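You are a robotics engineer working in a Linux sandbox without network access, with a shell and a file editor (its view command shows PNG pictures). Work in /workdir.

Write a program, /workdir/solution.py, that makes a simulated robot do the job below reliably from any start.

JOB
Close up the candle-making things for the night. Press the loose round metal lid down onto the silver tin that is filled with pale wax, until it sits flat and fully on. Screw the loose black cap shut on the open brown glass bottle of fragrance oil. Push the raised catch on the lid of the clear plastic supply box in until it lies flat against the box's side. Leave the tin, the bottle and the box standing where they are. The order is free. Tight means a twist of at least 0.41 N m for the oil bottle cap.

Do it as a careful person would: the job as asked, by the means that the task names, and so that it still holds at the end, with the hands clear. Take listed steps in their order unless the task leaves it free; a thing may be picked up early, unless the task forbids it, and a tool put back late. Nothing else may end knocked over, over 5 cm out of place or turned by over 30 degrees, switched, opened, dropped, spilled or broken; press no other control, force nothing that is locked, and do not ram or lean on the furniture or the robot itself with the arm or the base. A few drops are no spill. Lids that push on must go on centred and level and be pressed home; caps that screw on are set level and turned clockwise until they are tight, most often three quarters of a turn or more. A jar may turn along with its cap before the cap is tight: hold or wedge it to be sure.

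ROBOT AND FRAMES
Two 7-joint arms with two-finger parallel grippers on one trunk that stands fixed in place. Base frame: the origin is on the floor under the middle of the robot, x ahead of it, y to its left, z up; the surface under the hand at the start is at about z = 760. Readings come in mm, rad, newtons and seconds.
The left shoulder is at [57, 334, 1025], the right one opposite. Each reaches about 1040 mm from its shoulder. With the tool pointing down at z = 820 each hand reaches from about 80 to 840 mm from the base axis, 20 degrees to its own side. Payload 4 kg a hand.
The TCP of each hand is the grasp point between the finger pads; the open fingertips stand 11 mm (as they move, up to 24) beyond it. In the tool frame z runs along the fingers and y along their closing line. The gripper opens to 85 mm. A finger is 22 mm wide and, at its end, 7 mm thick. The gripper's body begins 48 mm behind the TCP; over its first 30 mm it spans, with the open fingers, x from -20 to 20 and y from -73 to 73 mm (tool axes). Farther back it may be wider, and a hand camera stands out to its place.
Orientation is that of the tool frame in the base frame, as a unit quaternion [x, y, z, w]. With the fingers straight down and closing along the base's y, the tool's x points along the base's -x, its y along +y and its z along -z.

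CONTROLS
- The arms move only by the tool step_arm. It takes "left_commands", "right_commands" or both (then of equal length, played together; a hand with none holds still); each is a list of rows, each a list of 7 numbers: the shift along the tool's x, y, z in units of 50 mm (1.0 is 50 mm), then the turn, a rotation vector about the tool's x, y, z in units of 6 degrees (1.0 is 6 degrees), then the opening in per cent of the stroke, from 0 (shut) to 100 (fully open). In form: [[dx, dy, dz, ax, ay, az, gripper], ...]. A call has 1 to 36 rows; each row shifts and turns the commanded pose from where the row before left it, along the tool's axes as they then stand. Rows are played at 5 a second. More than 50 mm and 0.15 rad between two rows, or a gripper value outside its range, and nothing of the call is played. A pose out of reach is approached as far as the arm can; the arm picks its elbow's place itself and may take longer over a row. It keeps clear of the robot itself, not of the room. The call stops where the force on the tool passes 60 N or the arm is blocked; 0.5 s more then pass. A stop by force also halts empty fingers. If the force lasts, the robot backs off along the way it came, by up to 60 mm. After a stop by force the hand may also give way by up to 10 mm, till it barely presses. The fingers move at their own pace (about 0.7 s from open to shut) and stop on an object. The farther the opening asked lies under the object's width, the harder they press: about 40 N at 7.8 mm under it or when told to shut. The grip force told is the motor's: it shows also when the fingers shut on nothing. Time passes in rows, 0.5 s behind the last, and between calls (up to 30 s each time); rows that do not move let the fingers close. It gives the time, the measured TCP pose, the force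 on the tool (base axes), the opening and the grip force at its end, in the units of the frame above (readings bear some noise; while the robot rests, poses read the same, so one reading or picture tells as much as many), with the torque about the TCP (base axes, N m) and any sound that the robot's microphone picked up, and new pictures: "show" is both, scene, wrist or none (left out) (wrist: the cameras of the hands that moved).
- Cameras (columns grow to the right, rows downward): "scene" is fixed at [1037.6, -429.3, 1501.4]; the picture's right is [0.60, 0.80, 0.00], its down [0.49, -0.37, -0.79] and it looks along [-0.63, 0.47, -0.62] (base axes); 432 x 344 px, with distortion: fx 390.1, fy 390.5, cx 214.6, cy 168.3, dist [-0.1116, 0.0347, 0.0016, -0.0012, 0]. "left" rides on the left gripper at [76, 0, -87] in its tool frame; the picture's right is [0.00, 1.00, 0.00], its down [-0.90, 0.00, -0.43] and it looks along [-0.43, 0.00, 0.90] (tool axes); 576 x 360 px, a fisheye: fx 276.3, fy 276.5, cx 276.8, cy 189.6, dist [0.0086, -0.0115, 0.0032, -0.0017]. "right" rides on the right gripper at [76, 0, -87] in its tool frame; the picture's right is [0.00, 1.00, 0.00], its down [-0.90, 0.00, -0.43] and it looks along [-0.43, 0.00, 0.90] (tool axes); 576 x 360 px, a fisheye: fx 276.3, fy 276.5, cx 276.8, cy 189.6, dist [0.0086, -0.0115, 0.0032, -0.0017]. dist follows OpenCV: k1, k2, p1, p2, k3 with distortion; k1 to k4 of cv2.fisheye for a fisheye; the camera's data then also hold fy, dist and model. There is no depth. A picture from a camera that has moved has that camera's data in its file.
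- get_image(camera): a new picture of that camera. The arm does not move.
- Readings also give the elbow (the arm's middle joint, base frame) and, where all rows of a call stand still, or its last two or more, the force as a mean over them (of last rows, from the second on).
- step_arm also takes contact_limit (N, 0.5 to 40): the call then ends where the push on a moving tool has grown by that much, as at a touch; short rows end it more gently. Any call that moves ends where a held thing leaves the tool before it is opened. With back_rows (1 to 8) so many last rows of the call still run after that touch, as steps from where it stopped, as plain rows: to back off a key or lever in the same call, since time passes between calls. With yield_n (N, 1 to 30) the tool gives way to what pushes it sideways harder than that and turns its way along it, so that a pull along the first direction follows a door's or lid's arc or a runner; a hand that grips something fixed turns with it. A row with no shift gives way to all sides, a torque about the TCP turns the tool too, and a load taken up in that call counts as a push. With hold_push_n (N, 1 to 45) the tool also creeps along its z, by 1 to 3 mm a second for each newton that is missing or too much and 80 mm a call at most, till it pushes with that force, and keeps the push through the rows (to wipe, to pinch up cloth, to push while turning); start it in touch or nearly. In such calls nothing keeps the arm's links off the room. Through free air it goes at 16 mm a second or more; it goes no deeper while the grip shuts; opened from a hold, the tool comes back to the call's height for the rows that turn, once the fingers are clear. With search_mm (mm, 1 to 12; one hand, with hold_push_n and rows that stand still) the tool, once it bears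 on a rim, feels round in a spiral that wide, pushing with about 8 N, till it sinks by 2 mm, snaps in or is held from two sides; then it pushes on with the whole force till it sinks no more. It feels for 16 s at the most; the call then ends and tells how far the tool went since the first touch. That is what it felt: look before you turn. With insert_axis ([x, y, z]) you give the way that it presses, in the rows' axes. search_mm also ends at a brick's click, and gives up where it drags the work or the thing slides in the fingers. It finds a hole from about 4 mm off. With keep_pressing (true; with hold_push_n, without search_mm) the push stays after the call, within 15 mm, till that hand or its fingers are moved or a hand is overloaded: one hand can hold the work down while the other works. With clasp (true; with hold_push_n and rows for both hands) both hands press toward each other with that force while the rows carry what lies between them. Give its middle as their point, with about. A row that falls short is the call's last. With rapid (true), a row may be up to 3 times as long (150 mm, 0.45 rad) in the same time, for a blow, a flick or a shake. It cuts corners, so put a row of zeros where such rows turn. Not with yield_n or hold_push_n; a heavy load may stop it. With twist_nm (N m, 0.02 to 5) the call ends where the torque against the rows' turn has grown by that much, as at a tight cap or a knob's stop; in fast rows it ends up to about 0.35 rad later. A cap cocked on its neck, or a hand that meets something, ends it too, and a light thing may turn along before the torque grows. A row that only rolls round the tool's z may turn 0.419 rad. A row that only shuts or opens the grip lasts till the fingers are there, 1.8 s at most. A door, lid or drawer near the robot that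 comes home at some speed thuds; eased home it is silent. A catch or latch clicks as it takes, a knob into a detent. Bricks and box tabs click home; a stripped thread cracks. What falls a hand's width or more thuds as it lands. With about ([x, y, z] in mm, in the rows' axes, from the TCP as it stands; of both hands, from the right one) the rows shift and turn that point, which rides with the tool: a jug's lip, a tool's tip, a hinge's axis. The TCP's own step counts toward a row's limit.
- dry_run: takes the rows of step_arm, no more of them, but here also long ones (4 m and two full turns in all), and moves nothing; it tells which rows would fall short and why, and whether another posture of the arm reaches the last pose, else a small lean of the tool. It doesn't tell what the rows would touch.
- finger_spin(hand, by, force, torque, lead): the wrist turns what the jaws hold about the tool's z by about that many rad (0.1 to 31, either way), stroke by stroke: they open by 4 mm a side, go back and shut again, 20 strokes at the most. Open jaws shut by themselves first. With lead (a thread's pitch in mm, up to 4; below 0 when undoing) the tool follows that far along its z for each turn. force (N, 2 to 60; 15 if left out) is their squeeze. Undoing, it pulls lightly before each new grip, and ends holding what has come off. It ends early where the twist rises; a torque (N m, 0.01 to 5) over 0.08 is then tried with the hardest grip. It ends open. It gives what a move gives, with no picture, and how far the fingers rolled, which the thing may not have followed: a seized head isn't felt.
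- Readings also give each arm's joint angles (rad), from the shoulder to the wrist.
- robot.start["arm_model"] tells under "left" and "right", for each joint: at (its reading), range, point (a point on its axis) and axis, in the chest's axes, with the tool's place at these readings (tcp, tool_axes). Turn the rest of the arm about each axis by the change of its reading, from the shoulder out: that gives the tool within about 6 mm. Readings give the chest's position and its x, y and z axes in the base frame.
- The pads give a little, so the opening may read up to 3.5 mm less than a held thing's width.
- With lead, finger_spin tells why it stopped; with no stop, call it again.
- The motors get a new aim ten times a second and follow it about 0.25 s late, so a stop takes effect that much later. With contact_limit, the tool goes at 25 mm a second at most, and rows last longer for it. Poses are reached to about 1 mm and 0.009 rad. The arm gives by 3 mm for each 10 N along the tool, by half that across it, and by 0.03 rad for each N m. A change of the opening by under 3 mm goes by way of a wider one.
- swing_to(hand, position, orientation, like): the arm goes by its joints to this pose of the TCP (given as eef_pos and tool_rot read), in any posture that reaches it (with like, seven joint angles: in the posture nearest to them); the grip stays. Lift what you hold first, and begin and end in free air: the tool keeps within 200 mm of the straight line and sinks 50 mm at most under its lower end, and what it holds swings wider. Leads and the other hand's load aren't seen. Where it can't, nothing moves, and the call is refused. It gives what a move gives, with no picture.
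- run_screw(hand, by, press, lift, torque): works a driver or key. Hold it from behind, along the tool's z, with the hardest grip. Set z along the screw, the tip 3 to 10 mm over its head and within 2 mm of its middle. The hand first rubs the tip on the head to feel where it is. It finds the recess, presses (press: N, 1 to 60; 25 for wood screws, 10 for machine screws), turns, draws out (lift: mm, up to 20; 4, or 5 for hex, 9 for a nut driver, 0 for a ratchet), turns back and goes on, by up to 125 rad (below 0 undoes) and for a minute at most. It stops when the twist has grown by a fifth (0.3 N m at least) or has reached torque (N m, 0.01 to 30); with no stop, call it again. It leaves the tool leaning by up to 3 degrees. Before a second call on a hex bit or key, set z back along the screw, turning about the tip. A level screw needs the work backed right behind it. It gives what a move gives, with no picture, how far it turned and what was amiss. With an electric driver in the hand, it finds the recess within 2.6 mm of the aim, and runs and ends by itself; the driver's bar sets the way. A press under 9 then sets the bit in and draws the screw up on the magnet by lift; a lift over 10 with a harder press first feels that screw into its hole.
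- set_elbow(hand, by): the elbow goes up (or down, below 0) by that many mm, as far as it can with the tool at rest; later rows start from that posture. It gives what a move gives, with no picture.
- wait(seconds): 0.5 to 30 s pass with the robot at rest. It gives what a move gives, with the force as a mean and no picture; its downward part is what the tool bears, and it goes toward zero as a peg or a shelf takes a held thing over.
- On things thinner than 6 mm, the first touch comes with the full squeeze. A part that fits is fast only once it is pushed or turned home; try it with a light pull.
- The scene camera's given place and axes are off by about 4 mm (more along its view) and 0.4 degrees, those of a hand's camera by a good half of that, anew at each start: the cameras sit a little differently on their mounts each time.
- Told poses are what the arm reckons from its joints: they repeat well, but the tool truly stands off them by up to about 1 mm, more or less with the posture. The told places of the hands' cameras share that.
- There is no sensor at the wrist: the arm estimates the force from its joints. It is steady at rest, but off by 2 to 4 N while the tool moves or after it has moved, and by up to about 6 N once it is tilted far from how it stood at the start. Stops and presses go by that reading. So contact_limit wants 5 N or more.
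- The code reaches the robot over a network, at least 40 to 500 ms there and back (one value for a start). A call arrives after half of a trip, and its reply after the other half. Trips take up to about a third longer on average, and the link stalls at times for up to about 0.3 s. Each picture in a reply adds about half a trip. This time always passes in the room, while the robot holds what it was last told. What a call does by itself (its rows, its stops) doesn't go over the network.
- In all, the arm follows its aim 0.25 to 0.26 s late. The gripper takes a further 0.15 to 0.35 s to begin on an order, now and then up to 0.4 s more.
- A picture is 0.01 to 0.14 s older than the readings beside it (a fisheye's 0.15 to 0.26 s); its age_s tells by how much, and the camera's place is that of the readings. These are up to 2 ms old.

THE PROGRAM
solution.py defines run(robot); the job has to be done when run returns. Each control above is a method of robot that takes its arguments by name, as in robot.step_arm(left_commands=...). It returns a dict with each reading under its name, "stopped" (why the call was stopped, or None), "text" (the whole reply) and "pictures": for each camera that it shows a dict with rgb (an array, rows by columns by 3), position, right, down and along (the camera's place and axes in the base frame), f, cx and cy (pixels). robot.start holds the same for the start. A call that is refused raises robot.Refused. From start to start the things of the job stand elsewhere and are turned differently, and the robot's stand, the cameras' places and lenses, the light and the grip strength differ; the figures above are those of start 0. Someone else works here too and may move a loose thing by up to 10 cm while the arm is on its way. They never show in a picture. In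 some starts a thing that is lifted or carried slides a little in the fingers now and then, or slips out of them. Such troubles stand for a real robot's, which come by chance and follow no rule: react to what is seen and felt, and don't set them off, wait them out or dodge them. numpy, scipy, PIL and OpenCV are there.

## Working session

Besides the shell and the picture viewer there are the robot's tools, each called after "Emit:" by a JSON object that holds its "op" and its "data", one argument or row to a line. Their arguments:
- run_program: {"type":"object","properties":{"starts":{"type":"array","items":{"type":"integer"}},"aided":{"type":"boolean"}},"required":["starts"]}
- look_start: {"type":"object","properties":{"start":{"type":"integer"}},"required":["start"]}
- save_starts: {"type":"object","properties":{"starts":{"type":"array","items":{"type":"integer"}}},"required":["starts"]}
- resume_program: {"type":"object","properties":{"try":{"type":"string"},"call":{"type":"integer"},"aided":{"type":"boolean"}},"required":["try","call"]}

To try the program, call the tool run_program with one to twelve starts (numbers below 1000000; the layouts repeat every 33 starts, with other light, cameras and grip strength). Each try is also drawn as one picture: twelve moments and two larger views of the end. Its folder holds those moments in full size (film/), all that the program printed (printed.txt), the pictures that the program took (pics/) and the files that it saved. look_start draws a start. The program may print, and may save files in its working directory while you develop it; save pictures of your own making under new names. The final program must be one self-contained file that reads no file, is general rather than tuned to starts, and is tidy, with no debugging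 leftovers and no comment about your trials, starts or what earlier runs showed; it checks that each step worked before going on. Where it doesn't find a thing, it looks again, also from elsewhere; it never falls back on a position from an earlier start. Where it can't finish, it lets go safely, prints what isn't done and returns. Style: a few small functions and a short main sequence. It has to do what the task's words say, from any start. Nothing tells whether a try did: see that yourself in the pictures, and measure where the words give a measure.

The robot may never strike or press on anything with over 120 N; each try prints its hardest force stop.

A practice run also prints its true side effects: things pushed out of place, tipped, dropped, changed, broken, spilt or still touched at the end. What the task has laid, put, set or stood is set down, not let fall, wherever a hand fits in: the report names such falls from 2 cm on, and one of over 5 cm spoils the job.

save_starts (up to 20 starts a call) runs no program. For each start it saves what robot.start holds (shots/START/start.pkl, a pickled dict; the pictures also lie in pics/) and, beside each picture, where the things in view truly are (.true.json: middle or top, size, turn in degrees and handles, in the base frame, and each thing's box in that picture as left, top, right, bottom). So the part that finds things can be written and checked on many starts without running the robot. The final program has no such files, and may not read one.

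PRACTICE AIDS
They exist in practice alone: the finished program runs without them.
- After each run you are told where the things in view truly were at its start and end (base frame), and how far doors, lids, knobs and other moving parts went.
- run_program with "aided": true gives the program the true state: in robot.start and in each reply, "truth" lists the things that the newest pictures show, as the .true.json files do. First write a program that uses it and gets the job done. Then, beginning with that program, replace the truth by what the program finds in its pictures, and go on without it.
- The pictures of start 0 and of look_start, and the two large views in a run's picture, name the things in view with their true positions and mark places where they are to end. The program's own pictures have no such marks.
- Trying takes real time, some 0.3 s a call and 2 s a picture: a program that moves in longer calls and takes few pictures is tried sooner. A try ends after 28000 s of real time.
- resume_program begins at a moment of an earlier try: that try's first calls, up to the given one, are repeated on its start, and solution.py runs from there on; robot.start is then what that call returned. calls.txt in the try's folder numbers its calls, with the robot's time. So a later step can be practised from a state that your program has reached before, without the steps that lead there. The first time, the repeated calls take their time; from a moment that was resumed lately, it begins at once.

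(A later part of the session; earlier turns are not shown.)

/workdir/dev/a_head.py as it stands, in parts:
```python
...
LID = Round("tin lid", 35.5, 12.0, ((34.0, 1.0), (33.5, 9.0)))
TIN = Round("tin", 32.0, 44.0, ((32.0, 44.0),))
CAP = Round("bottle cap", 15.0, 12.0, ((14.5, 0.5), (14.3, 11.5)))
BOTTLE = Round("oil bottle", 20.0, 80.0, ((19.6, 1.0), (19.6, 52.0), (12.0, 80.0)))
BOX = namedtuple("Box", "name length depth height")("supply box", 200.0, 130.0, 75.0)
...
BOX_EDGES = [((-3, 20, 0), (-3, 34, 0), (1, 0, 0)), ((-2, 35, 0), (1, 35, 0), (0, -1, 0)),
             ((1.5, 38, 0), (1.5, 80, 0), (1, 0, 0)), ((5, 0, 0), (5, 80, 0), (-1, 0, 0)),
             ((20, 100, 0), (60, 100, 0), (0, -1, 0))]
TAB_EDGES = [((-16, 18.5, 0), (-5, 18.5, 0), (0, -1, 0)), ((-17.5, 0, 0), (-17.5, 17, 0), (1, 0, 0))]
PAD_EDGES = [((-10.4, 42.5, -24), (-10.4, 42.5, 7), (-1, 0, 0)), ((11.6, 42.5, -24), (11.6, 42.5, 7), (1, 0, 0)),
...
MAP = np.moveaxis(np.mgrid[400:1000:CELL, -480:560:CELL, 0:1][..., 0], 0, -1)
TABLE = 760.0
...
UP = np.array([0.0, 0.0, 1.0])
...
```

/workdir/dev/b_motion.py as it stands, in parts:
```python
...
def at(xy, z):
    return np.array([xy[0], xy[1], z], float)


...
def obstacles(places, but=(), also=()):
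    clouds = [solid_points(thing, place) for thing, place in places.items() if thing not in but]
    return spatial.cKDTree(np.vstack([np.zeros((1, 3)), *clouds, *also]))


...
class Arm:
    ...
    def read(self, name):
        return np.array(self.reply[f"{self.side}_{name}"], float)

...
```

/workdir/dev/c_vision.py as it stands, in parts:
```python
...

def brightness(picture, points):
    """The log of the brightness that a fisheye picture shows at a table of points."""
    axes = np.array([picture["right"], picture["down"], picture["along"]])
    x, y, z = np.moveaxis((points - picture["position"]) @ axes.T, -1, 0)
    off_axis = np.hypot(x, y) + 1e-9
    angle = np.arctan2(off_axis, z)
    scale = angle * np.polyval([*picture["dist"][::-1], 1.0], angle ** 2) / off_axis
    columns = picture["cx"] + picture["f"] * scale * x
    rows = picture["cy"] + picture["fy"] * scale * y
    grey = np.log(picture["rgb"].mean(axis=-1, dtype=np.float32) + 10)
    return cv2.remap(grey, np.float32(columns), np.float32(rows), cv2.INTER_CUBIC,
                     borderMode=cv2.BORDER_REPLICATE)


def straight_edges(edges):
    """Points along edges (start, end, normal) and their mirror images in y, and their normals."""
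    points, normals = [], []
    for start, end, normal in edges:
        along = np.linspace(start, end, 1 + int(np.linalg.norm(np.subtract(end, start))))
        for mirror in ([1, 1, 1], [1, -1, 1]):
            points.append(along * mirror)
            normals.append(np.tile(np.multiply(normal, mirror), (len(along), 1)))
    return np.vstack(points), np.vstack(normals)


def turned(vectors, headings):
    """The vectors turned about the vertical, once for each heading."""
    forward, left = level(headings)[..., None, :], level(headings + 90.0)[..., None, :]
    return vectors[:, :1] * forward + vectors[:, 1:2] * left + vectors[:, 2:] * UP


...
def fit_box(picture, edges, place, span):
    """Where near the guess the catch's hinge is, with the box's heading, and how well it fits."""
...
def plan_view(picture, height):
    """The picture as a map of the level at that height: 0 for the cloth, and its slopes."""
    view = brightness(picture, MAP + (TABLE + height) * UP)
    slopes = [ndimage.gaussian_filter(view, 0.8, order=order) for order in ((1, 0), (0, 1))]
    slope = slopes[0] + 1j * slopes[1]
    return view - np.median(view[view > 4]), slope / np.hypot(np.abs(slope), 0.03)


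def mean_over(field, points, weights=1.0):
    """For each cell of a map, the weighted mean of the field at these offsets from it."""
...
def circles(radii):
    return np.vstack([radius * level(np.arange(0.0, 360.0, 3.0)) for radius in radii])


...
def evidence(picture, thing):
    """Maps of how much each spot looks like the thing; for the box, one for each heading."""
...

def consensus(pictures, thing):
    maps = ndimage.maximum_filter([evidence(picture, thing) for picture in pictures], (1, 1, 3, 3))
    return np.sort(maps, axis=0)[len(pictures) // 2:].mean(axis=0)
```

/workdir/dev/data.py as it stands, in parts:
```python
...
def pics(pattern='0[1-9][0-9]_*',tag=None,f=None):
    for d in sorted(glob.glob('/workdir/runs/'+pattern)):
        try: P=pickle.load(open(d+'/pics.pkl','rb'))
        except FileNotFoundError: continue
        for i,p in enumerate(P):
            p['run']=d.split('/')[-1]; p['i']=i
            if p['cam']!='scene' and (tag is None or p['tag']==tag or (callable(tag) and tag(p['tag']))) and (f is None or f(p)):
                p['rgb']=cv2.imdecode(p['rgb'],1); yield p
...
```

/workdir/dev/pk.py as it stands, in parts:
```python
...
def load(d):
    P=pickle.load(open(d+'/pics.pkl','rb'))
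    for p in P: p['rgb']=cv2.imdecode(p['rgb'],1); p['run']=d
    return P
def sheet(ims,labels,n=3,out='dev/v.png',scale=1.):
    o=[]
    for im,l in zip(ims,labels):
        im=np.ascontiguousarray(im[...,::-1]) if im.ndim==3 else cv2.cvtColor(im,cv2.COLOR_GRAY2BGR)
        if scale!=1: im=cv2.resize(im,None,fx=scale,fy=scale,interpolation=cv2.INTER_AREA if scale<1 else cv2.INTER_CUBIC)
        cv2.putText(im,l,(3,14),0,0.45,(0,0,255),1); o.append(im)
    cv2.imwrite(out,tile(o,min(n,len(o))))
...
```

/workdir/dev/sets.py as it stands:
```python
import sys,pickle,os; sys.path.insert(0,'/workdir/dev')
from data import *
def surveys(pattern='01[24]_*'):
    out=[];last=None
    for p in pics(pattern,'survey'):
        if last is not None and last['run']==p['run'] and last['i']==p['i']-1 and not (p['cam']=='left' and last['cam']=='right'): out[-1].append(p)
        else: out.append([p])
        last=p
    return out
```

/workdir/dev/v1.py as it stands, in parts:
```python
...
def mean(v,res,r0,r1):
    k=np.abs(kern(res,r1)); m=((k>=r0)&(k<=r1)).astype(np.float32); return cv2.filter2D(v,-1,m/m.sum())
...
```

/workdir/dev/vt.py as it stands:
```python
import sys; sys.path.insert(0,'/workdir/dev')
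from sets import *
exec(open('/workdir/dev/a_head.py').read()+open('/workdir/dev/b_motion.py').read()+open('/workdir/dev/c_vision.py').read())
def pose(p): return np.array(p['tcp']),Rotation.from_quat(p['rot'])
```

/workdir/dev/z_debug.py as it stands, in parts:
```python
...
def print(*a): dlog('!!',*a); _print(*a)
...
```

```bash
cd /workdir; python3 - <<'E'
s=open('/workdir/dev/a_head.py').read()
s=s.replace(''',
             ((20, 100, 0), (60, 100, 0), (0, -1, 0))]''',']')
open('/workdir/dev/a_head.py','w').write(s)
E
cat > dev/t.py <<'E'
from vt import *
CAL=pickle.load(open('/workdir/dev/cal.pkl','rb'))
def cal(p): p['position']=p['position']+pose(p)[1].apply(CAL[p['run'],p['cam']]+[.55,0,0]); return p
for tag in ('inspect supply box catch','inspect supply box catch after'):
  for p in pics('01[24]_*',tag):
    cal(p); t=p['truth']['supply box catch']; g=np.array([*t['pivot'][:2],np.degrees(np.arctan2(t['axis'][1],t['axis'][0]))-90])
    a,s=fit_box(p,BOX_EDGES+TAB_EDGES,g,(8,8,5)); b,s2=fit_box(p,BOX_EDGES,g,(8,8,5)); _,s3=fit_box(p,TAB_EDGES,b,(1,1,0))
    def area(d0,d1,w0,w1):
        P=np.moveaxis(np.mgrid[d0:d1:.5,w0:w1:.5,0:1][...,0],0,-1); P=np.concatenate([P,P*[1,-1,1]],1)
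        return brightness(p,at(b,812)+turned(P.reshape(-1,3),b[2]).reshape(P.shape)).mean()
    print(p['run'],t['now'],(a-g).round(1),round(s,2),(b-g).round(1),round(s2,2),'tab',round(s3,2),np.round([area(-2,3,0,30)-area(-16,-8,0,16),area(-16,-8,0,16)-area(-28,-20,0,16),area(-16,-8,8,16)-area(-16,-8,21,29)],2))
E
time python3 dev/t.py
cat > dev/t2.py <<'E'
from vt import *
import time
CAL=pickle.load(open('/workdir/dev/cal.pkl','rb'))
def cal(p): p['position']=p['position']+pose(p)[1].apply(CAL[p['run'],p['cam']]+[.55,0,0]); return p
NAMES={LID:'tin lid',TIN:'lavender tin candle',CAP:'oil bottle cap',BOTTLE:'fragrance oil bottle',BOX:'supply box catch'}
S=surveys()
for s in S[int(sys.argv[1])::4]:
    T=s[-1]['truth']; line=s[0]['run'][4:]+f' {len(s)}'; t0=time.time()
    for p in s: cal(p)
    for thing,n in NAMES.items():
        m=consensus(s,thing).max(0); c=T[n].get('pivot',T[n]['centre']); d=np.hypot(MAP[...,0]-c[0],MAP[...,1]-c[1])
        on=thing in (LID,CAP) and c[2]>780
        f=np.where(d>(14 if thing!=BOX else 25),m,-1); i=np.unravel_index(f.argmax(),f.shape); j=np.unravel_index(np.where(d<14,m,-1).argmax(),f.shape)
        line+=f" | {n.split()[-1][:3]}{'*' if on else ''} {m[j]:.2f} e{d[j]:.0f} {f.max():.2f}@{MAP[i][0]-c[0]:.0f},{MAP[i][1]-c[1]:.0f}"
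    print(line,round(time.time()-t0))
E
python3 dev/t2.py 0 & python3 dev/t2.py 1 > /tmp/o2; wait; cat /tmp/o2
```

```text
012_start0 80.0 [-1.1  0.  -0.1] 0.98 [-1.1 -0.1 -0.1] 0.98 tab 0.99 [0.08 0.29 0.47]
012_start1 80.0 [-0.7 -0.5 -0.4] 0.98 [-0.5 -0.5 -0.2] 0.97 tab 1.0 [0.1  0.3  0.51]
014_start10 80.0 [ 0.6 -0.2  0. ] 0.98 [ 0.9 -0.6  0.1] 0.98 tab 1.0 [0.1  0.32 0.55]
014_start11 80.0 [-0.   0.1 -0.2] 0.98 [ 0.4 -0.1  0. ] 0.98 tab 1.0 [0.09 0.29 0.49]
014_start12 80.0 [-1.  -0.3 -0.2] 0.97 [-1.  -0.3 -0.2] 0.96 tab 0.99 [0.09 0.32 0.54]
014_start13 80.0 [-0.5  0.1  0. ] 0.98 [-0.4  0.1  0.1] 0.98 tab 0.99 [0.09 0.29 0.47]
014_start2 80.0 [-0.1  0.1 -0.1] 0.98 [-0.1 -0.3 -0.1] 0.97 tab 0.99 [0.08 0.31 0.52]
014_start3 80.0 [0.4 0.  0. ] 0.98 [ 0.7 -0.4  0.2] 0.98 tab 1.0 [0.1  0.33 0.56]
014_start4 80.0 [-1.1  0.2 -0.1] 0.99 [-0.8  0.   0.1] 0.99 tab 1.0 [0.09 0.31 0.52]
014_start5 80.0 [-1.5 -0.6 -0.5] 0.98 [-1.5 -0.5 -0.5] 0.98 tab 1.0 [0.09 0.3  0.49]
014_start6 80.0 [-0.4  0.1 -0.2] 0.98 [-0.2 -0.1 -0.1] 0.97 tab 0.99 [0.08 0.31 0.51]
014_start7 80.0 [-0.5 -0.1 -0.1] 0.98 [-0.5 -0.1  0. ] 0.97 tab 0.99 [0.08 0.28 0.47]
014_start8 80.0 [-0.2 -1.3 -0.2] 0.98 [ 0.  -1.5 -0.1] 0.98 tab 1.0 [0.1  0.31 0.52]
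014_start9 80.0 [ 0.1 -0.5 -0.2] 0.98 [ 0.4 -0.9 -0.1] 0.98 tab 1.0 [0.1  0.31 0.53]
012_start0 -0.0 [-1.4 -0.8  0. ] 0.87 [-1.2  0.2  0.1] 0.97 tab 0.55 [ 0.61 -0.15  0.03]
012_start1 -0.0 [-0.4  0.8 -0.4] 0.85 [-0.2 -0.7 -0.2] 0.96 tab 0.46 [ 0.67 -0.19  0.  ]
014_start10 -0.0 [ 1.  -1.7  0. ] 0.82 [ 0.8 -0.4  0. ] 0.97 tab 0.36 [ 0.71 -0.18  0.  ]
014_start11 -0.0 [ 0.  -1.  -0.5] 0.8 [ 0.2  0.4 -0.5] 0.97 tab 0.52 [ 0.63 -0.16  0.02]
014_start12 -0.0 [-1.  -1.5 -0.2] 0.84 [-1.   0.  -0.2] 0.94 tab 0.5 [ 0.7  -0.22  0.01]
014_start13 -0.0 [-0.5  0.8  0. ] 0.89 [-0.5 -0.3  0. ] 0.97 tab 0.56 [ 0.59 -0.17  0.02]
014_start2 -0.0 [-0.9 -0.1 -0.1] 0.85 [-0.8  0.5  0. ] 0.95 tab 0.48 [ 0.63 -0.17  0.02]
014_start3 -0.0 [ 0.8 -0.9  0.1] 0.81 [ 0.9 -0.4  0.2] 0.99 tab 0.59 [ 0.71 -0.19  0.01]
014_start4 -0.0 [-0.9 -0.8 -0.2] 0.88 [-0.8  0.7 -0.1] 0.98 tab 0.55 [ 0.68 -0.19  0.02]
014_start5 -0.0 [-1.2  2.  -0.6] 0.83 [-0.9  0.  -0.6] 0.96 tab 0.55 [ 0.63 -0.16  0.03]
014_start6 -0.0 [ 0.2 -0.9 -0.4] 0.87 [ 0.2 -0.2 -0.4] 0.96 tab 0.52 [ 0.64 -0.18  0.02]
014_start7 -0.0 [-0.4  2.5  0.4] 0.79 [-0.6  0.7  0.1] 0.96 tab 0.47 [ 0.58 -0.14  0.02]
014_start8 -0.0 [-1.  -2.2 -0.5] 0.86 [-0.9 -1.1 -0.4] 0.98 tab 0.55 [ 0.66 -0.19  0.03]
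014_start9 -0.0 [ 0.1 -1.8 -0.2] 0.8 [ 0.8 -5.2  0. ] 0.96 tab 0.53 [ 0.67 -0.16 -0.  ]
start0 4 | lid 0.64 e2 0.55@98,-42 | can 0.97 e2 0.53@-6,-13 | cap 0.96 e5 0.80@214,218 | bot 0.86 e7 0.83@-12,-7 | cat 0.95 e2 0.67@-0,25 2
start1 4 | lid* 0.27 e14 0.44@16,19 | can 0.94 e3 0.34@-3,-506 | cap 0.97 e5 0.86@218,220 | bot 0.93 e2 0.80@-12,9 | cat 0.93 e2 0.67@-2,25 2
start10 4 | lid* 0.26 e12 0.40@18,18 | can 0.97 e3 0.58@8,12 | cap* 0.54 e14 0.69@69,100 | bot 0.90 e6 0.83@-12,-8 | cat 0.93 e2 0.63@2,25 2
start11 6 | lid 0.66 e3 0.42@97,-104 | can 1.01 e2 0.60@-8,12 | cap* 0.67 e6 0.87@182,294 | bot 0.75 e1 0.79@-298,92 | cat 0.60 e4 0.53@0,26 3
start12 4 | lid* 0.37 e14 0.46@243,-626 | can 0.61 e2 0.37@240,-14 | cap* 0.60 e14 0.86@175,304 | bot 0.99 e4 0.73@4,14 | cat 0.96 e2 0.63@-2,26 2
start13 6 | lid 0.67 e2 0.38@94,79 | can 1.03 e2 0.44@-12,-12 | cap* 0.65 e13 0.82@206,158 | bot 0.81 e4 0.66@4,-14 | cat 0.70 e2 0.54@0,26 3
start2 4 | lid* 0.28 e14 0.37@26,-12 | can 0.84 e1 0.32@10,-474 | cap* 0.66 e11 0.83@138,154 | bot 0.87 e4 0.70@-1,14 | cat 0.94 e1 0.60@0,25 2
start3 6 | lid 0.69 e2 0.38@140,-182 | can 1.02 e1 0.49@-12,10 | cap* 0.57 e12 0.76@207,328 | bot 0.82 e4 0.72@-3,15 | cat 0.65 e14 0.59@-3,26 3
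start4 4 | lid 0.69 e2 0.53@116,92 | can 1.00 e1 0.64@-108,-86 | cap* 0.68 e13 0.84@100,287 | bot 0.86 e1 0.77@-13,-6 | cat 0.93 e2 0.60@-1,-26 2
start5 4 | lid* 0.36 e14 0.41@16,10 | can 0.91 e5 0.32@-60,-142 | cap 0.99 e0 0.85@217,219 | bot 0.89 e4 0.67@-0,14 | cat 0.90 e4 0.62@-1,-26 2
start6 4 | lid 0.69 e3 0.46@142,-92 | can 0.93 e2 0.64@-129,86 | cap 0.96 e3 0.84@232,566 | bot 0.99 e2 0.77@-6,13 | cat 0.95 e0 0.65@-2,-26 2
start6 4 | lid 0.72 e3 0.47@140,-91 | can 0.95 e2 0.64@-129,82 | cap* 0.62 e9 0.82@180,599 | bot 0.99 e3 0.71@-6,12 | cat 0.82 e6 0.66@-2,-25 2
start7 6 | lid* 0.29 e13 0.32@14,-10 | can 0.60 e2 0.34@-4,-14 | cap* 0.72 e9 0.84@119,241 | bot 0.81 e5 0.79@-10,10 | cat 0.46 e2 0.50@-0,26 3
start8 4 | lid 0.69 e2 0.48@104,80 | can 0.99 e3 0.68@-95,-80 | cap 0.99 e2 0.82@220,222 | bot 0.89 e4 0.73@0,15 | cat 0.94 e2 0.61@-1,-26 2
start9 4 | lid 0.67 e1 0.57@131,-108 | can 0.99 e1 0.53@-119,97 | cap 0.98 e1 0.86@218,218 | bot 0.95 e3 0.81@-12,-8 | cat 0.94 e2 0.64@-2,26 2
start0 4 | lid* 0.42 e12 0.47@17,-12 | can 0.81 e4 0.36@236,-350 | cap 0.96 e3 0.77@216,218 | bot 0.86 e5 0.83@-12,-7 | cat 0.95 e2 0.68@-0,25 2
start1 4 | lid* 0.27 e14 0.43@16,19 | can 0.97 e5 0.35@188,-116 | cap* 0.62 e11 0.85@161,208 | bot 0.93 e2 0.75@-10,10 | cat 0.95 e2 0.69@-3,25 2
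start11 4 | lid 0.65 e2 0.50@98,21 | can 1.00 e1 0.59@-89,-18 | cap 0.98 e3 0.86@245,569 | bot 0.95 e5 0.79@-6,13 | cat 0.93 e2 0.67@-2,26 2
start11 4 | lid 0.65 e5 0.55@100,-82 | can 0.98 e1 0.55@-90,79 | cap* 0.64 e7 0.84@183,292 | bot 0.87 e0 0.73@-10,14 | cat 0.72 e2 0.62@-1,26 2
start13 4 | lid 0.67 e4 0.58@100,97 | can 1.01 e2 0.65@-90,-96 | cap 0.98 e3 0.81@217,297 | bot 0.91 e2 0.74@-4,-14 | cat 0.93 e2 0.59@-1,-26 2
start13 4 | lid 0.69 e3 0.54@96,100 | can 1.01 e2 0.68@-86,-98 | cap* 0.66 e13 0.82@206,157 | bot 0.90 e1 0.71@2,-14 | cat 0.76 e1 0.62@0,26 2
start3 4 | lid 0.67 e4 0.50@141,-160 | can 1.03 e2 0.51@-8,-12 | cap 0.98 e4 0.76@216,220 | bot 0.89 e2 0.66@108,-111 | cat 0.92 e1 0.66@-4,25 2
start3 4 | lid 0.73 e1 0.51@136,-158 | can 0.96 e2 0.58@-8,-12 | cap* 0.65 e12 0.77@208,326 | bot 0.85 e4 0.69@8,12 | cat 0.71 e11 0.61@-2,26 2
start4 6 | lid 0.68 e2 0.39@113,72 | can 0.97 e1 0.44@-12,-10 | cap* 0.69 e11 0.82@102,288 | bot 0.79 e11 0.80@-326,38 | cat 0.64 e5 0.51@0,34 3
start5 4 | lid* 0.36 e14 0.43@16,11 | can 0.95 e5 0.32@-57,-134 | cap* 0.67 e8 0.84@240,321 | bot 0.87 e3 0.70@2,15 | cat 0.89 e4 0.62@-1,-26 2
start6 4 | lid 0.71 e3 0.47@146,-90 | can 0.95 e1 0.64@-130,84 | cap 0.96 e2 0.83@232,566 | bot 0.99 e3 0.77@-6,13 | cat 0.95 e0 0.65@-2,-26 2
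start7 4 | lid 0.67 e3 0.49@116,-41 | can 1.00 e3 0.65@-110,32 | cap 0.98 e3 0.84@221,225 | bot 0.91 e2 0.83@-13,6 | cat 0.93 e2 0.65@-2,25 2
start7 6 | lid* 0.29 e4 0.32@16,-10 | can 0.60 e2 0.34@-2,-14 | cap* 0.72 e7 0.85@119,320 | bot 0.80 e6 0.79@-10,10 | cat 0.47 e3 0.48@-0,26 2
start8 4 | lid 0.71 e1 0.46@102,78 | can 1.01 e3 0.68@-95,-80 | cap* 0.69 e11 0.83@251,312 | bot 0.86 e3 0.72@2,15 | cat 0.93 e2 0.58@-1,-26 2
start9 4 | lid* 0.38 e13 0.43@18,11 | can 0.92 e1 0.38@-20,-146 | cap 0.98 e1 0.84@220,218 | bot 0.95 e3 0.79@-12,-8 | cat 0.95 e2 0.63@-2,26 2
real	0m14.505s
user	0m12.597s
sys	0m1.323s
```

```bash
cd /workdir; cat > dev/t.py <<'E'
from vt import *
S=surveys()
s=[x for x in S if x[0]['run']=='014_start11' and len(x)==6][0]
ims=[np.clip(plan_view(p,9)[0][::-1,::-1]*130+160,0,255).astype(np.uint8) for p in s]
ims+=[np.clip(consensus(s,t)[0][::-1,::-1]*255,0,255).astype(np.uint8) for t in (CAP,BOTTLE,TIN)]
sheet(ims,['']*9,3,scale=.8)
E
time python3 dev/t.py
```

```text
real	0m2.232s
user	0m2.250s
sys	0m0.213s
```

View /workdir/dev/v.png

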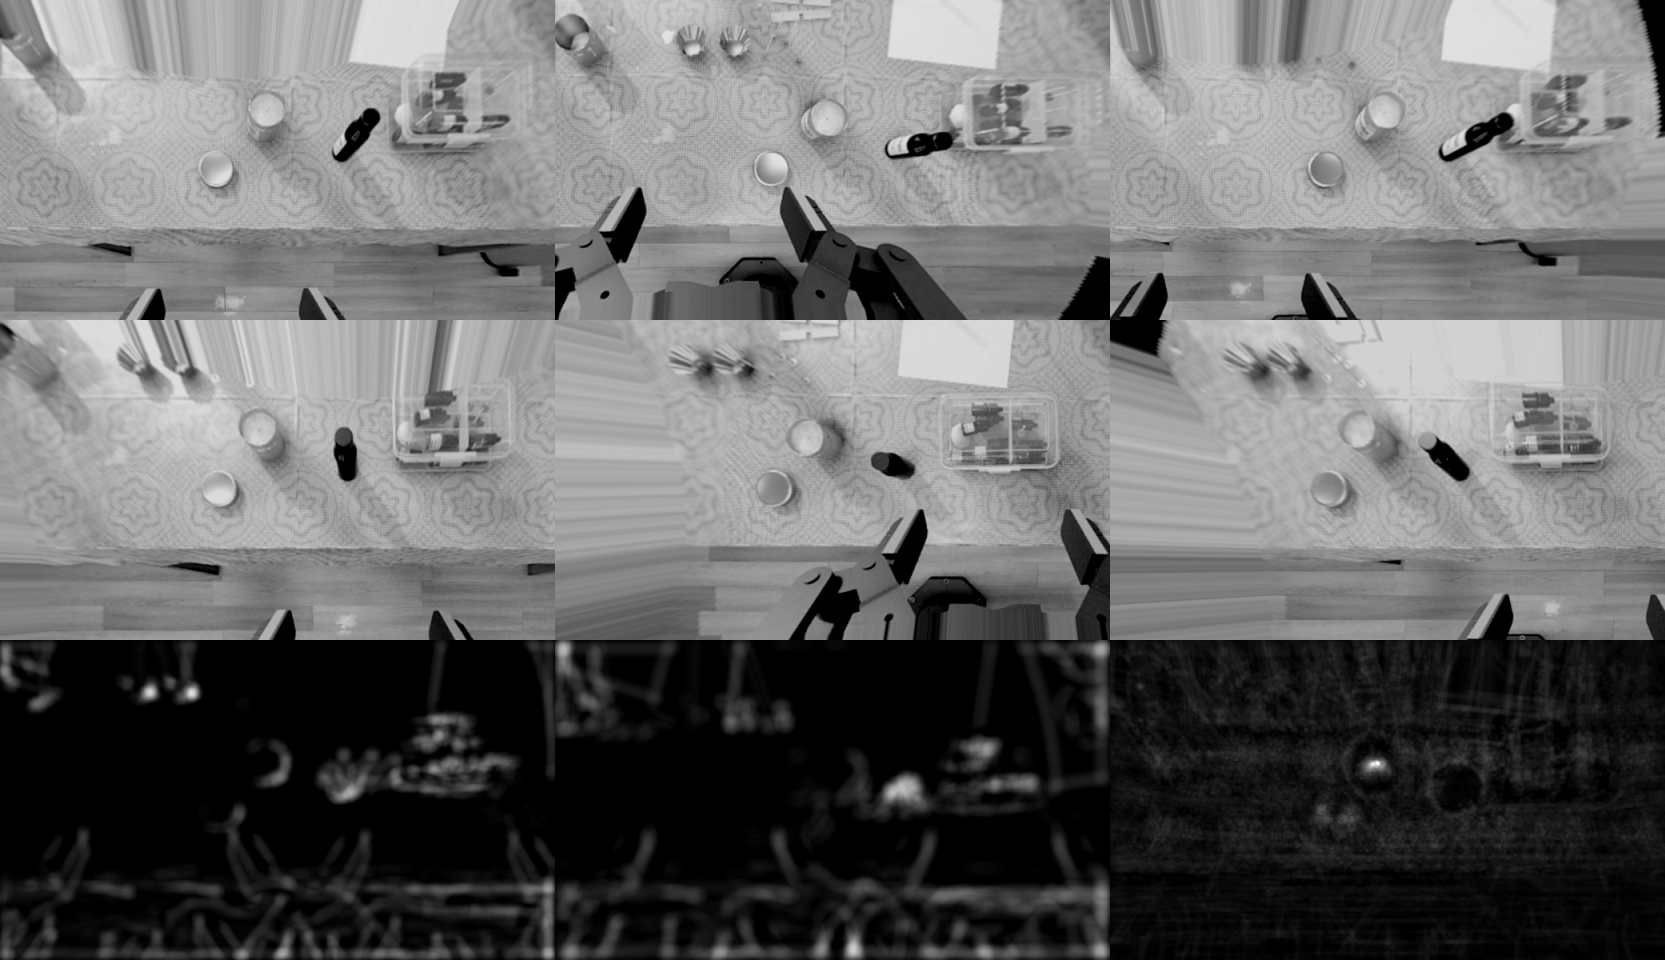

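```bash
cd /workdir; python3 - <<'E'
s=open('/workdir/dev/c_vision.py').read()
a=s.index('def brightness'); b=s.index('def straight_edges')
s=s[:a]+'''def pixels(picture, points):
    """The columns and rows at which a fisheye picture shows a table of points."""
    axes = np.array([picture["right"], picture["down"], picture["along"]])
    x, y, z = np.moveaxis((points - picture["position"]) @ axes.T, -1, 0)
    off_axis = np.hypot(x, y) + 1e-9
    angle = np.arctan2(off_axis, z)
    scale = angle * np.polyval([*picture["dist"][::-1], 1.0], angle ** 2) / off_axis
    return np.float32([picture["cx"] + picture["f"] * scale * x,
                       picture["cy"] + picture["fy"] * scale * y])


def brightness(picture, points):
    grey = np.log(picture["rgb"].mean(axis=-1, dtype=np.float32) + 10)
    return cv2.remap(grey, *pixels(picture, points), cv2.INTER_CUBIC, borderMode=cv2.BORDER_REPLICATE)


'''+s[b:]
a=s.index('def consensus')
s=s[:a]+'''def in_view(picture, height):
    """A map of what lies well inside the picture and is not behind the fingers."""
    columns, rows = pixels(picture, MAP + (TABLE + height) * UP)
    aside, down = np.abs(columns - picture["cx"]), rows - picture["cy"]
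    return (rows > 10) & (np.hypot(aside, down) < 260) & (down < np.where(aside < 75, 130, 25))


def consensus(pictures, thing):
    """The evidence of all the pictures that show each spot; few pictures count for less."""
    seen = np.array([[in_view(picture, thing.height)] for picture in pictures])
    maps = ndimage.maximum_filter([evidence(picture, thing) for picture in pictures], (1, 1, 3, 3))
    return (maps * seen).sum(axis=0) / np.maximum(seen.sum(axis=0), 2.5)
'''
open('/workdir/dev/c_vision.py','w').write(s)
E
python3 dev/t2.py 0 & python3 dev/t2.py 1 > /tmp/o2; wait; cat /tmp/o2
```

```text
start0 4 | lid 0.36 e6 0.33@99,-44 | can 0.88 e2 0.38@-6,-13 | cap 0.92 e0 0.62@4,14 | bot 0.76 e3 0.63@-12,6 | cat 0.44 e4 0.46@110,-0 2
start1 4 | lid* 0.19 e13 0.32@18,19 | can 0.86 e3 0.31@-3,-506 | cap 0.88 e2 0.66@216,300 | bot 0.81 e2 0.58@-4,14 | cat 0.80 e0 0.57@-2,25 2
start10 4 | lid* 0.15 e10 0.32@18,18 | can 0.77 e3 0.29@-48,-572 | cap* 0.41 e14 0.55@69,100 | bot 0.72 e6 0.66@-12,-8 | cat 0.89 e2 0.57@2,25 2
start11 6 | lid 0.64 e2 0.28@97,-100 | can 0.97 e3 0.40@-8,12 | cap* 0.55 e8 0.47@-14,4 | bot 0.71 e2 0.57@-6,13 | cat 0.51 e4 0.43@0,26 2
start12 4 | lid* 0.30 e14 0.31@8,13 | can 0.55 e2 0.29@180,-341 | cap* 0.52 e10 0.69@172,309 | bot 0.80 e2 0.63@4,14 | cat 0.58 e13 0.46@116,0 1
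start13 6 | lid 0.64 e2 0.30@94,79 | can 1.00 e2 0.39@-9,-11 | cap* 0.59 e8 0.62@202,238 | bot 0.70 e2 0.56@-14,7 | cat 0.55 e4 0.51@0,26 2
start2 4 | lid* 0.20 e14 0.27@26,-10 | can 0.73 e1 0.26@6,-473 | cap* 0.46 e14 0.68@137,238 | bot 0.84 e4 0.64@-1,14 | cat 0.88 e1 0.56@0,-26 1
start3 6 | lid 0.65 e2 0.26@244,148 | can 0.95 e1 0.36@-12,10 | cap* 0.48 e10 0.65@204,408 | bot 0.75 e5 0.66@-4,14 | cat 0.51 e14 0.48@-2,26 2
start4 4 | lid 0.65 e2 0.37@116,92 | can 0.96 e1 0.42@-108,-86 | cap* 0.51 e11 0.69@101,370 | bot 0.79 e3 0.65@-12,8 | cat 0.82 e1 0.56@-1,-26 2
start5 4 | lid* 0.20 e14 0.26@-189,-122 | can 0.71 e3 0.23@-72,-338 | cap 0.96 e2 0.65@216,300 | bot 0.83 e2 0.59@-0,-14 | cat 0.81 e2 0.57@-1,-26 2
start6 4 | lid 0.63 e2 0.29@144,-92 | can 0.81 e2 0.34@-10,-10 | cap 0.94 e3 0.62@214,299 | bot 0.88 e4 0.63@-6,13 | cat 0.73 e3 0.50@1,26 2
start6 4 | lid 0.66 e2 0.29@140,-91 | can 0.82 e2 0.34@-135,106 | cap* 0.43 e10 0.62@162,332 | bot 0.84 e3 0.63@1,14 | cat 0.66 e5 0.52@2,-25 1
start7 6 | lid* 0.18 e5 0.22@92,-488 | can 0.54 e2 0.30@-3,-20 | cap* 0.43 e10 0.39@-12,-8 | bot 0.74 e6 0.69@-2,14 | cat 0.41 e2 0.36@-0,26 2
start8 4 | lid 0.68 e1 0.36@102,78 | can 0.96 e2 0.44@-96,-80 | cap 0.91 e0 0.62@214,303 | bot 0.82 e1 0.60@5,-14 | cat 0.82 e1 0.55@-1,-26 2
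start9 4 | lid 0.65 e1 0.33@134,-108 | can 0.97 e1 0.42@-14,-4 | cap 0.93 e1 0.67@220,301 | bot 0.81 e1 0.58@-10,10 | cat 0.87 e0 0.57@-2,-26 2
start0 4 | lid* 0.26 e13 0.28@12,-14 | can 0.62 e4 0.28@236,-350 | cap 0.91 e2 0.61@4,14 | bot 0.76 e3 0.62@-12,6 | cat 0.45 e4 0.49@120,-2 2
start1 4 | lid* 0.19 e13 0.32@18,19 | can 0.89 e3 0.29@-2,-506 | cap* 0.42 e12 0.67@158,290 | bot 0.78 e5 0.60@-4,14 | cat 0.85 e2 0.59@-2,25 2
start11 4 | lid 0.62 e2 0.28@98,27 | can 0.97 e3 0.41@-12,7 | cap 0.95 e2 0.60@220,304 | bot 0.86 e3 0.63@-6,13 | cat 0.81 e2 0.56@0,26 2
start11 4 | lid 0.61 e1 0.33@96,-82 | can 0.95 e4 0.35@-8,12 | cap* 0.58 e8 0.63@180,374 | bot 0.84 e2 0.60@-10,10 | cat 0.63 e2 0.52@0,26 1
start13 4 | lid 0.67 e2 0.40@103,97 | can 0.99 e2 0.42@-88,-96 | cap 0.94 e2 0.66@214,303 | bot 0.78 e1 0.58@-6,-13 | cat 0.83 e1 0.53@-1,-26 1
start13 4 | lid 0.66 e1 0.38@96,100 | can 0.99 e2 0.44@-86,-98 | cap* 0.60 e10 0.67@206,240 | bot 0.76 e1 0.64@2,-14 | cat 0.66 e4 0.56@0,26 1
start3 4 | lid 0.39 e7 0.31@138,-164 | can 0.91 e2 0.36@-15,-0 | cap 0.92 e2 0.61@214,303 | bot 0.79 e2 0.58@4,-14 | cat 0.38 e3 0.46@120,-0 1
start3 4 | lid 0.29 e4 0.32@133,-166 | can 0.93 e2 0.39@-8,-12 | cap* 0.52 e9 0.63@204,408 | bot 0.74 e6 0.62@-2,15 | cat 0.57 e10 0.49@0,26 1
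start4 6 | lid 0.64 e2 0.31@113,75 | can 0.94 e1 0.41@-12,-8 | cap* 0.46 e13 0.68@96,294 | bot 0.74 e5 0.62@-12,8 | cat 0.48 e2 0.47@0,45 2
start5 4 | lid* 0.19 e14 0.23@34,202 | can 0.73 e2 0.23@-56,-133 | cap* 0.59 e9 0.65@240,402 | bot 0.79 e3 0.62@-4,14 | cat 0.77 e2 0.54@-1,-26 1
start6 4 | lid 0.66 e3 0.30@143,-92 | can 0.84 e1 0.35@-8,-12 | cap 0.95 e2 0.61@214,300 | bot 0.88 e4 0.63@-6,13 | cat 0.64 e12 0.50@1,-26 2
start7 4 | lid 0.62 e1 0.30@112,-58 | can 0.98 e3 0.46@-12,7 | cap 0.94 e3 0.61@218,302 | bot 0.82 e5 0.67@-13,6 | cat 0.81 e1 0.56@-2,25 2
start7 6 | lid* 0.18 e5 0.21@26,-42 | can 0.53 e2 0.30@-2,-14 | cap* 0.43 e11 0.40@-12,-8 | bot 0.74 e7 0.69@-2,14 | cat 0.41 e2 0.37@-0,26 2
start8 4 | lid 0.69 e1 0.37@104,76 | can 0.97 e2 0.43@-95,-78 | cap* 0.54 e14 0.60@245,393 | bot 0.79 e3 0.63@5,14 | cat 0.81 e1 0.52@-1,-26 1
start9 4 | lid* 0.26 e7 0.26@18,11 | can 0.78 e1 0.29@-12,-150 | cap 0.93 e1 0.64@220,301 | bot 0.80 e1 0.58@-10,10 | cat 0.87 e1 0.56@-2,-25 1
```

```bash
cd /workdir; cat > dev/t3.py <<'E'
from vt import *
CAL=pickle.load(open('/workdir/dev/cal.pkl','rb'))
def cal(p): p['position']=p['position']+pose(p)[1].apply(CAL[p['run'],p['cam']]+[.55,0,0]); return p
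S=[];seen=set()
for s in surveys():
    k=(s[0]['run'],len(s))
    if k not in seen: S.append([cal(p) for p in s]); seen.add(k)
def mk(lo,w,rnd):
    def ds(picture,height,radius):
        v,sl=plan_view(picture,height)
        dark=np.clip((-v-lo)/w,0,1)
        return (mean_over(dark, circles(radius * np.arange(0.3, 0.85, 0.1)))- mean_over(dark, circles(radius * np.arange(1.3, 1.75, 0.1))))
    return ds
for lo,w,rnd in eval(sys.argv[1]):
    dark_spots=mk(lo,w,rnd); out=''
    for thing,n in ((CAP,'oil bottle cap'),(BOTTLE,'fragrance oil bottle')):
        A=[];B=[]
        for s in S:
            T=s[-1]['truth']; m=consensus(s,thing)[0]; c=T[n]['centre']; d=np.hypot(MAP[...,0]-c[0],MAP[...,1]-c[1])
            pl={BOX:np.array([*T['supply box catch']['pivot'][:2],0.]),BOTTLE:np.array(T['fragrance oil bottle']['centre'][:2])}
            free=obstacles(pl).query(MAP+766*UP,distance_upper_bound=10)[0]>10
            if not(thing==CAP and c[2]>780): A.append(m[d<10].max())
            B.append(m[free&(d>35)].max())
        out+=f' | {n} true {np.sort(A)[:3].round(2)} false {np.sort(B)[-3:].round(2)}'
    print(lo,w,out)
E
python3 dev/t3.py "[(.3,.3,0),(.4,.3,0),(.4,.5,0)]" & python3 dev/t3.py "[(.5,.3,0),(.5,.5,0),(.6,.3,0)]"; wait
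```

```text
0.3 0.3  | oil bottle cap true [0.88 0.91 0.91] false [0.68 0.69 0.7 ] | fragrance oil bottle true [0.7  0.7  0.71] false [0.48 0.48 0.56]
0.4 0.3  | oil bottle cap true [0.88 0.91 0.91] false [0.68 0.69 0.7 ] | fragrance oil bottle true [0.7  0.7  0.71] false [0.48 0.48 0.56]
0.4 0.5  | oil bottle cap true [0.88 0.91 0.91] false [0.68 0.69 0.7 ] | fragrance oil bottle true [0.7  0.7  0.71] false [0.48 0.48 0.56]
0.5 0.3  | oil bottle cap true [0.88 0.91 0.91] false [0.68 0.69 0.7 ] | fragrance oil bottle true [0.7  0.7  0.71] false [0.48 0.48 0.56]
0.5 0.5  | oil bottle cap true [0.88 0.91 0.91] false [0.68 0.69 0.7 ] | fragrance oil bottle true [0.7  0.7  0.71] false [0.48 0.48 0.56]
0.6 0.3  | oil bottle cap true [0.88 0.91 0.91] false [0.68 0.69 0.7 ] | fragrance oil bottle true [0.7  0.7  0.71] false [0.48 0.48 0.56]
```

```bash
cd /workdir; sed -i 's/    dark_spots=mk(lo,w,rnd)/    import vt; vt.dark_spots=mk(lo,w,rnd)/' dev/t3.py; python3 dev/t3.py "[(.4,.3,0),(.4,.5,0),(.3,.6,0)]" & python3 dev/t3.py "[(.5,.3,0),(.5,.5,0),(.6,.3,0)]"; wait
```

```text
0.4 0.3  | oil bottle cap true [0.9  0.93 0.93] false [0.61 0.63 0.65] | fragrance oil bottle true [0.71 0.71 0.72] false [0.51 0.52 0.64]
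0.4 0.5  | oil bottle cap true [0.84 0.9  0.92] false [0.45 0.48 0.51] | fragrance oil bottle true [0.69 0.7  0.71] false [0.46 0.46 0.61]
0.3 0.6  | oil bottle cap true [0.86 0.89 0.91] false [0.49 0.49 0.52] | fragrance oil bottle true [0.69 0.7  0.71] false [0.44 0.45 0.58]
0.5 0.3  | oil bottle cap true [0.83 0.94 0.95] false [0.49 0.53 0.56] | fragrance oil bottle true [0.71 0.72 0.72] false [0.51 0.51 0.67]
0.5 0.5  | oil bottle cap true [0.78 0.86 0.88] false [0.39 0.4  0.41] | fragrance oil bottle true [0.68 0.69 0.71] false [0.39 0.4  0.54]
0.6 0.3  | oil bottle cap true [0.77 0.87 0.89] false [0.4  0.42 0.42] | fragrance oil bottle true [0.69 0.7  0.72] false [0.43 0.44 0.6 ]
```

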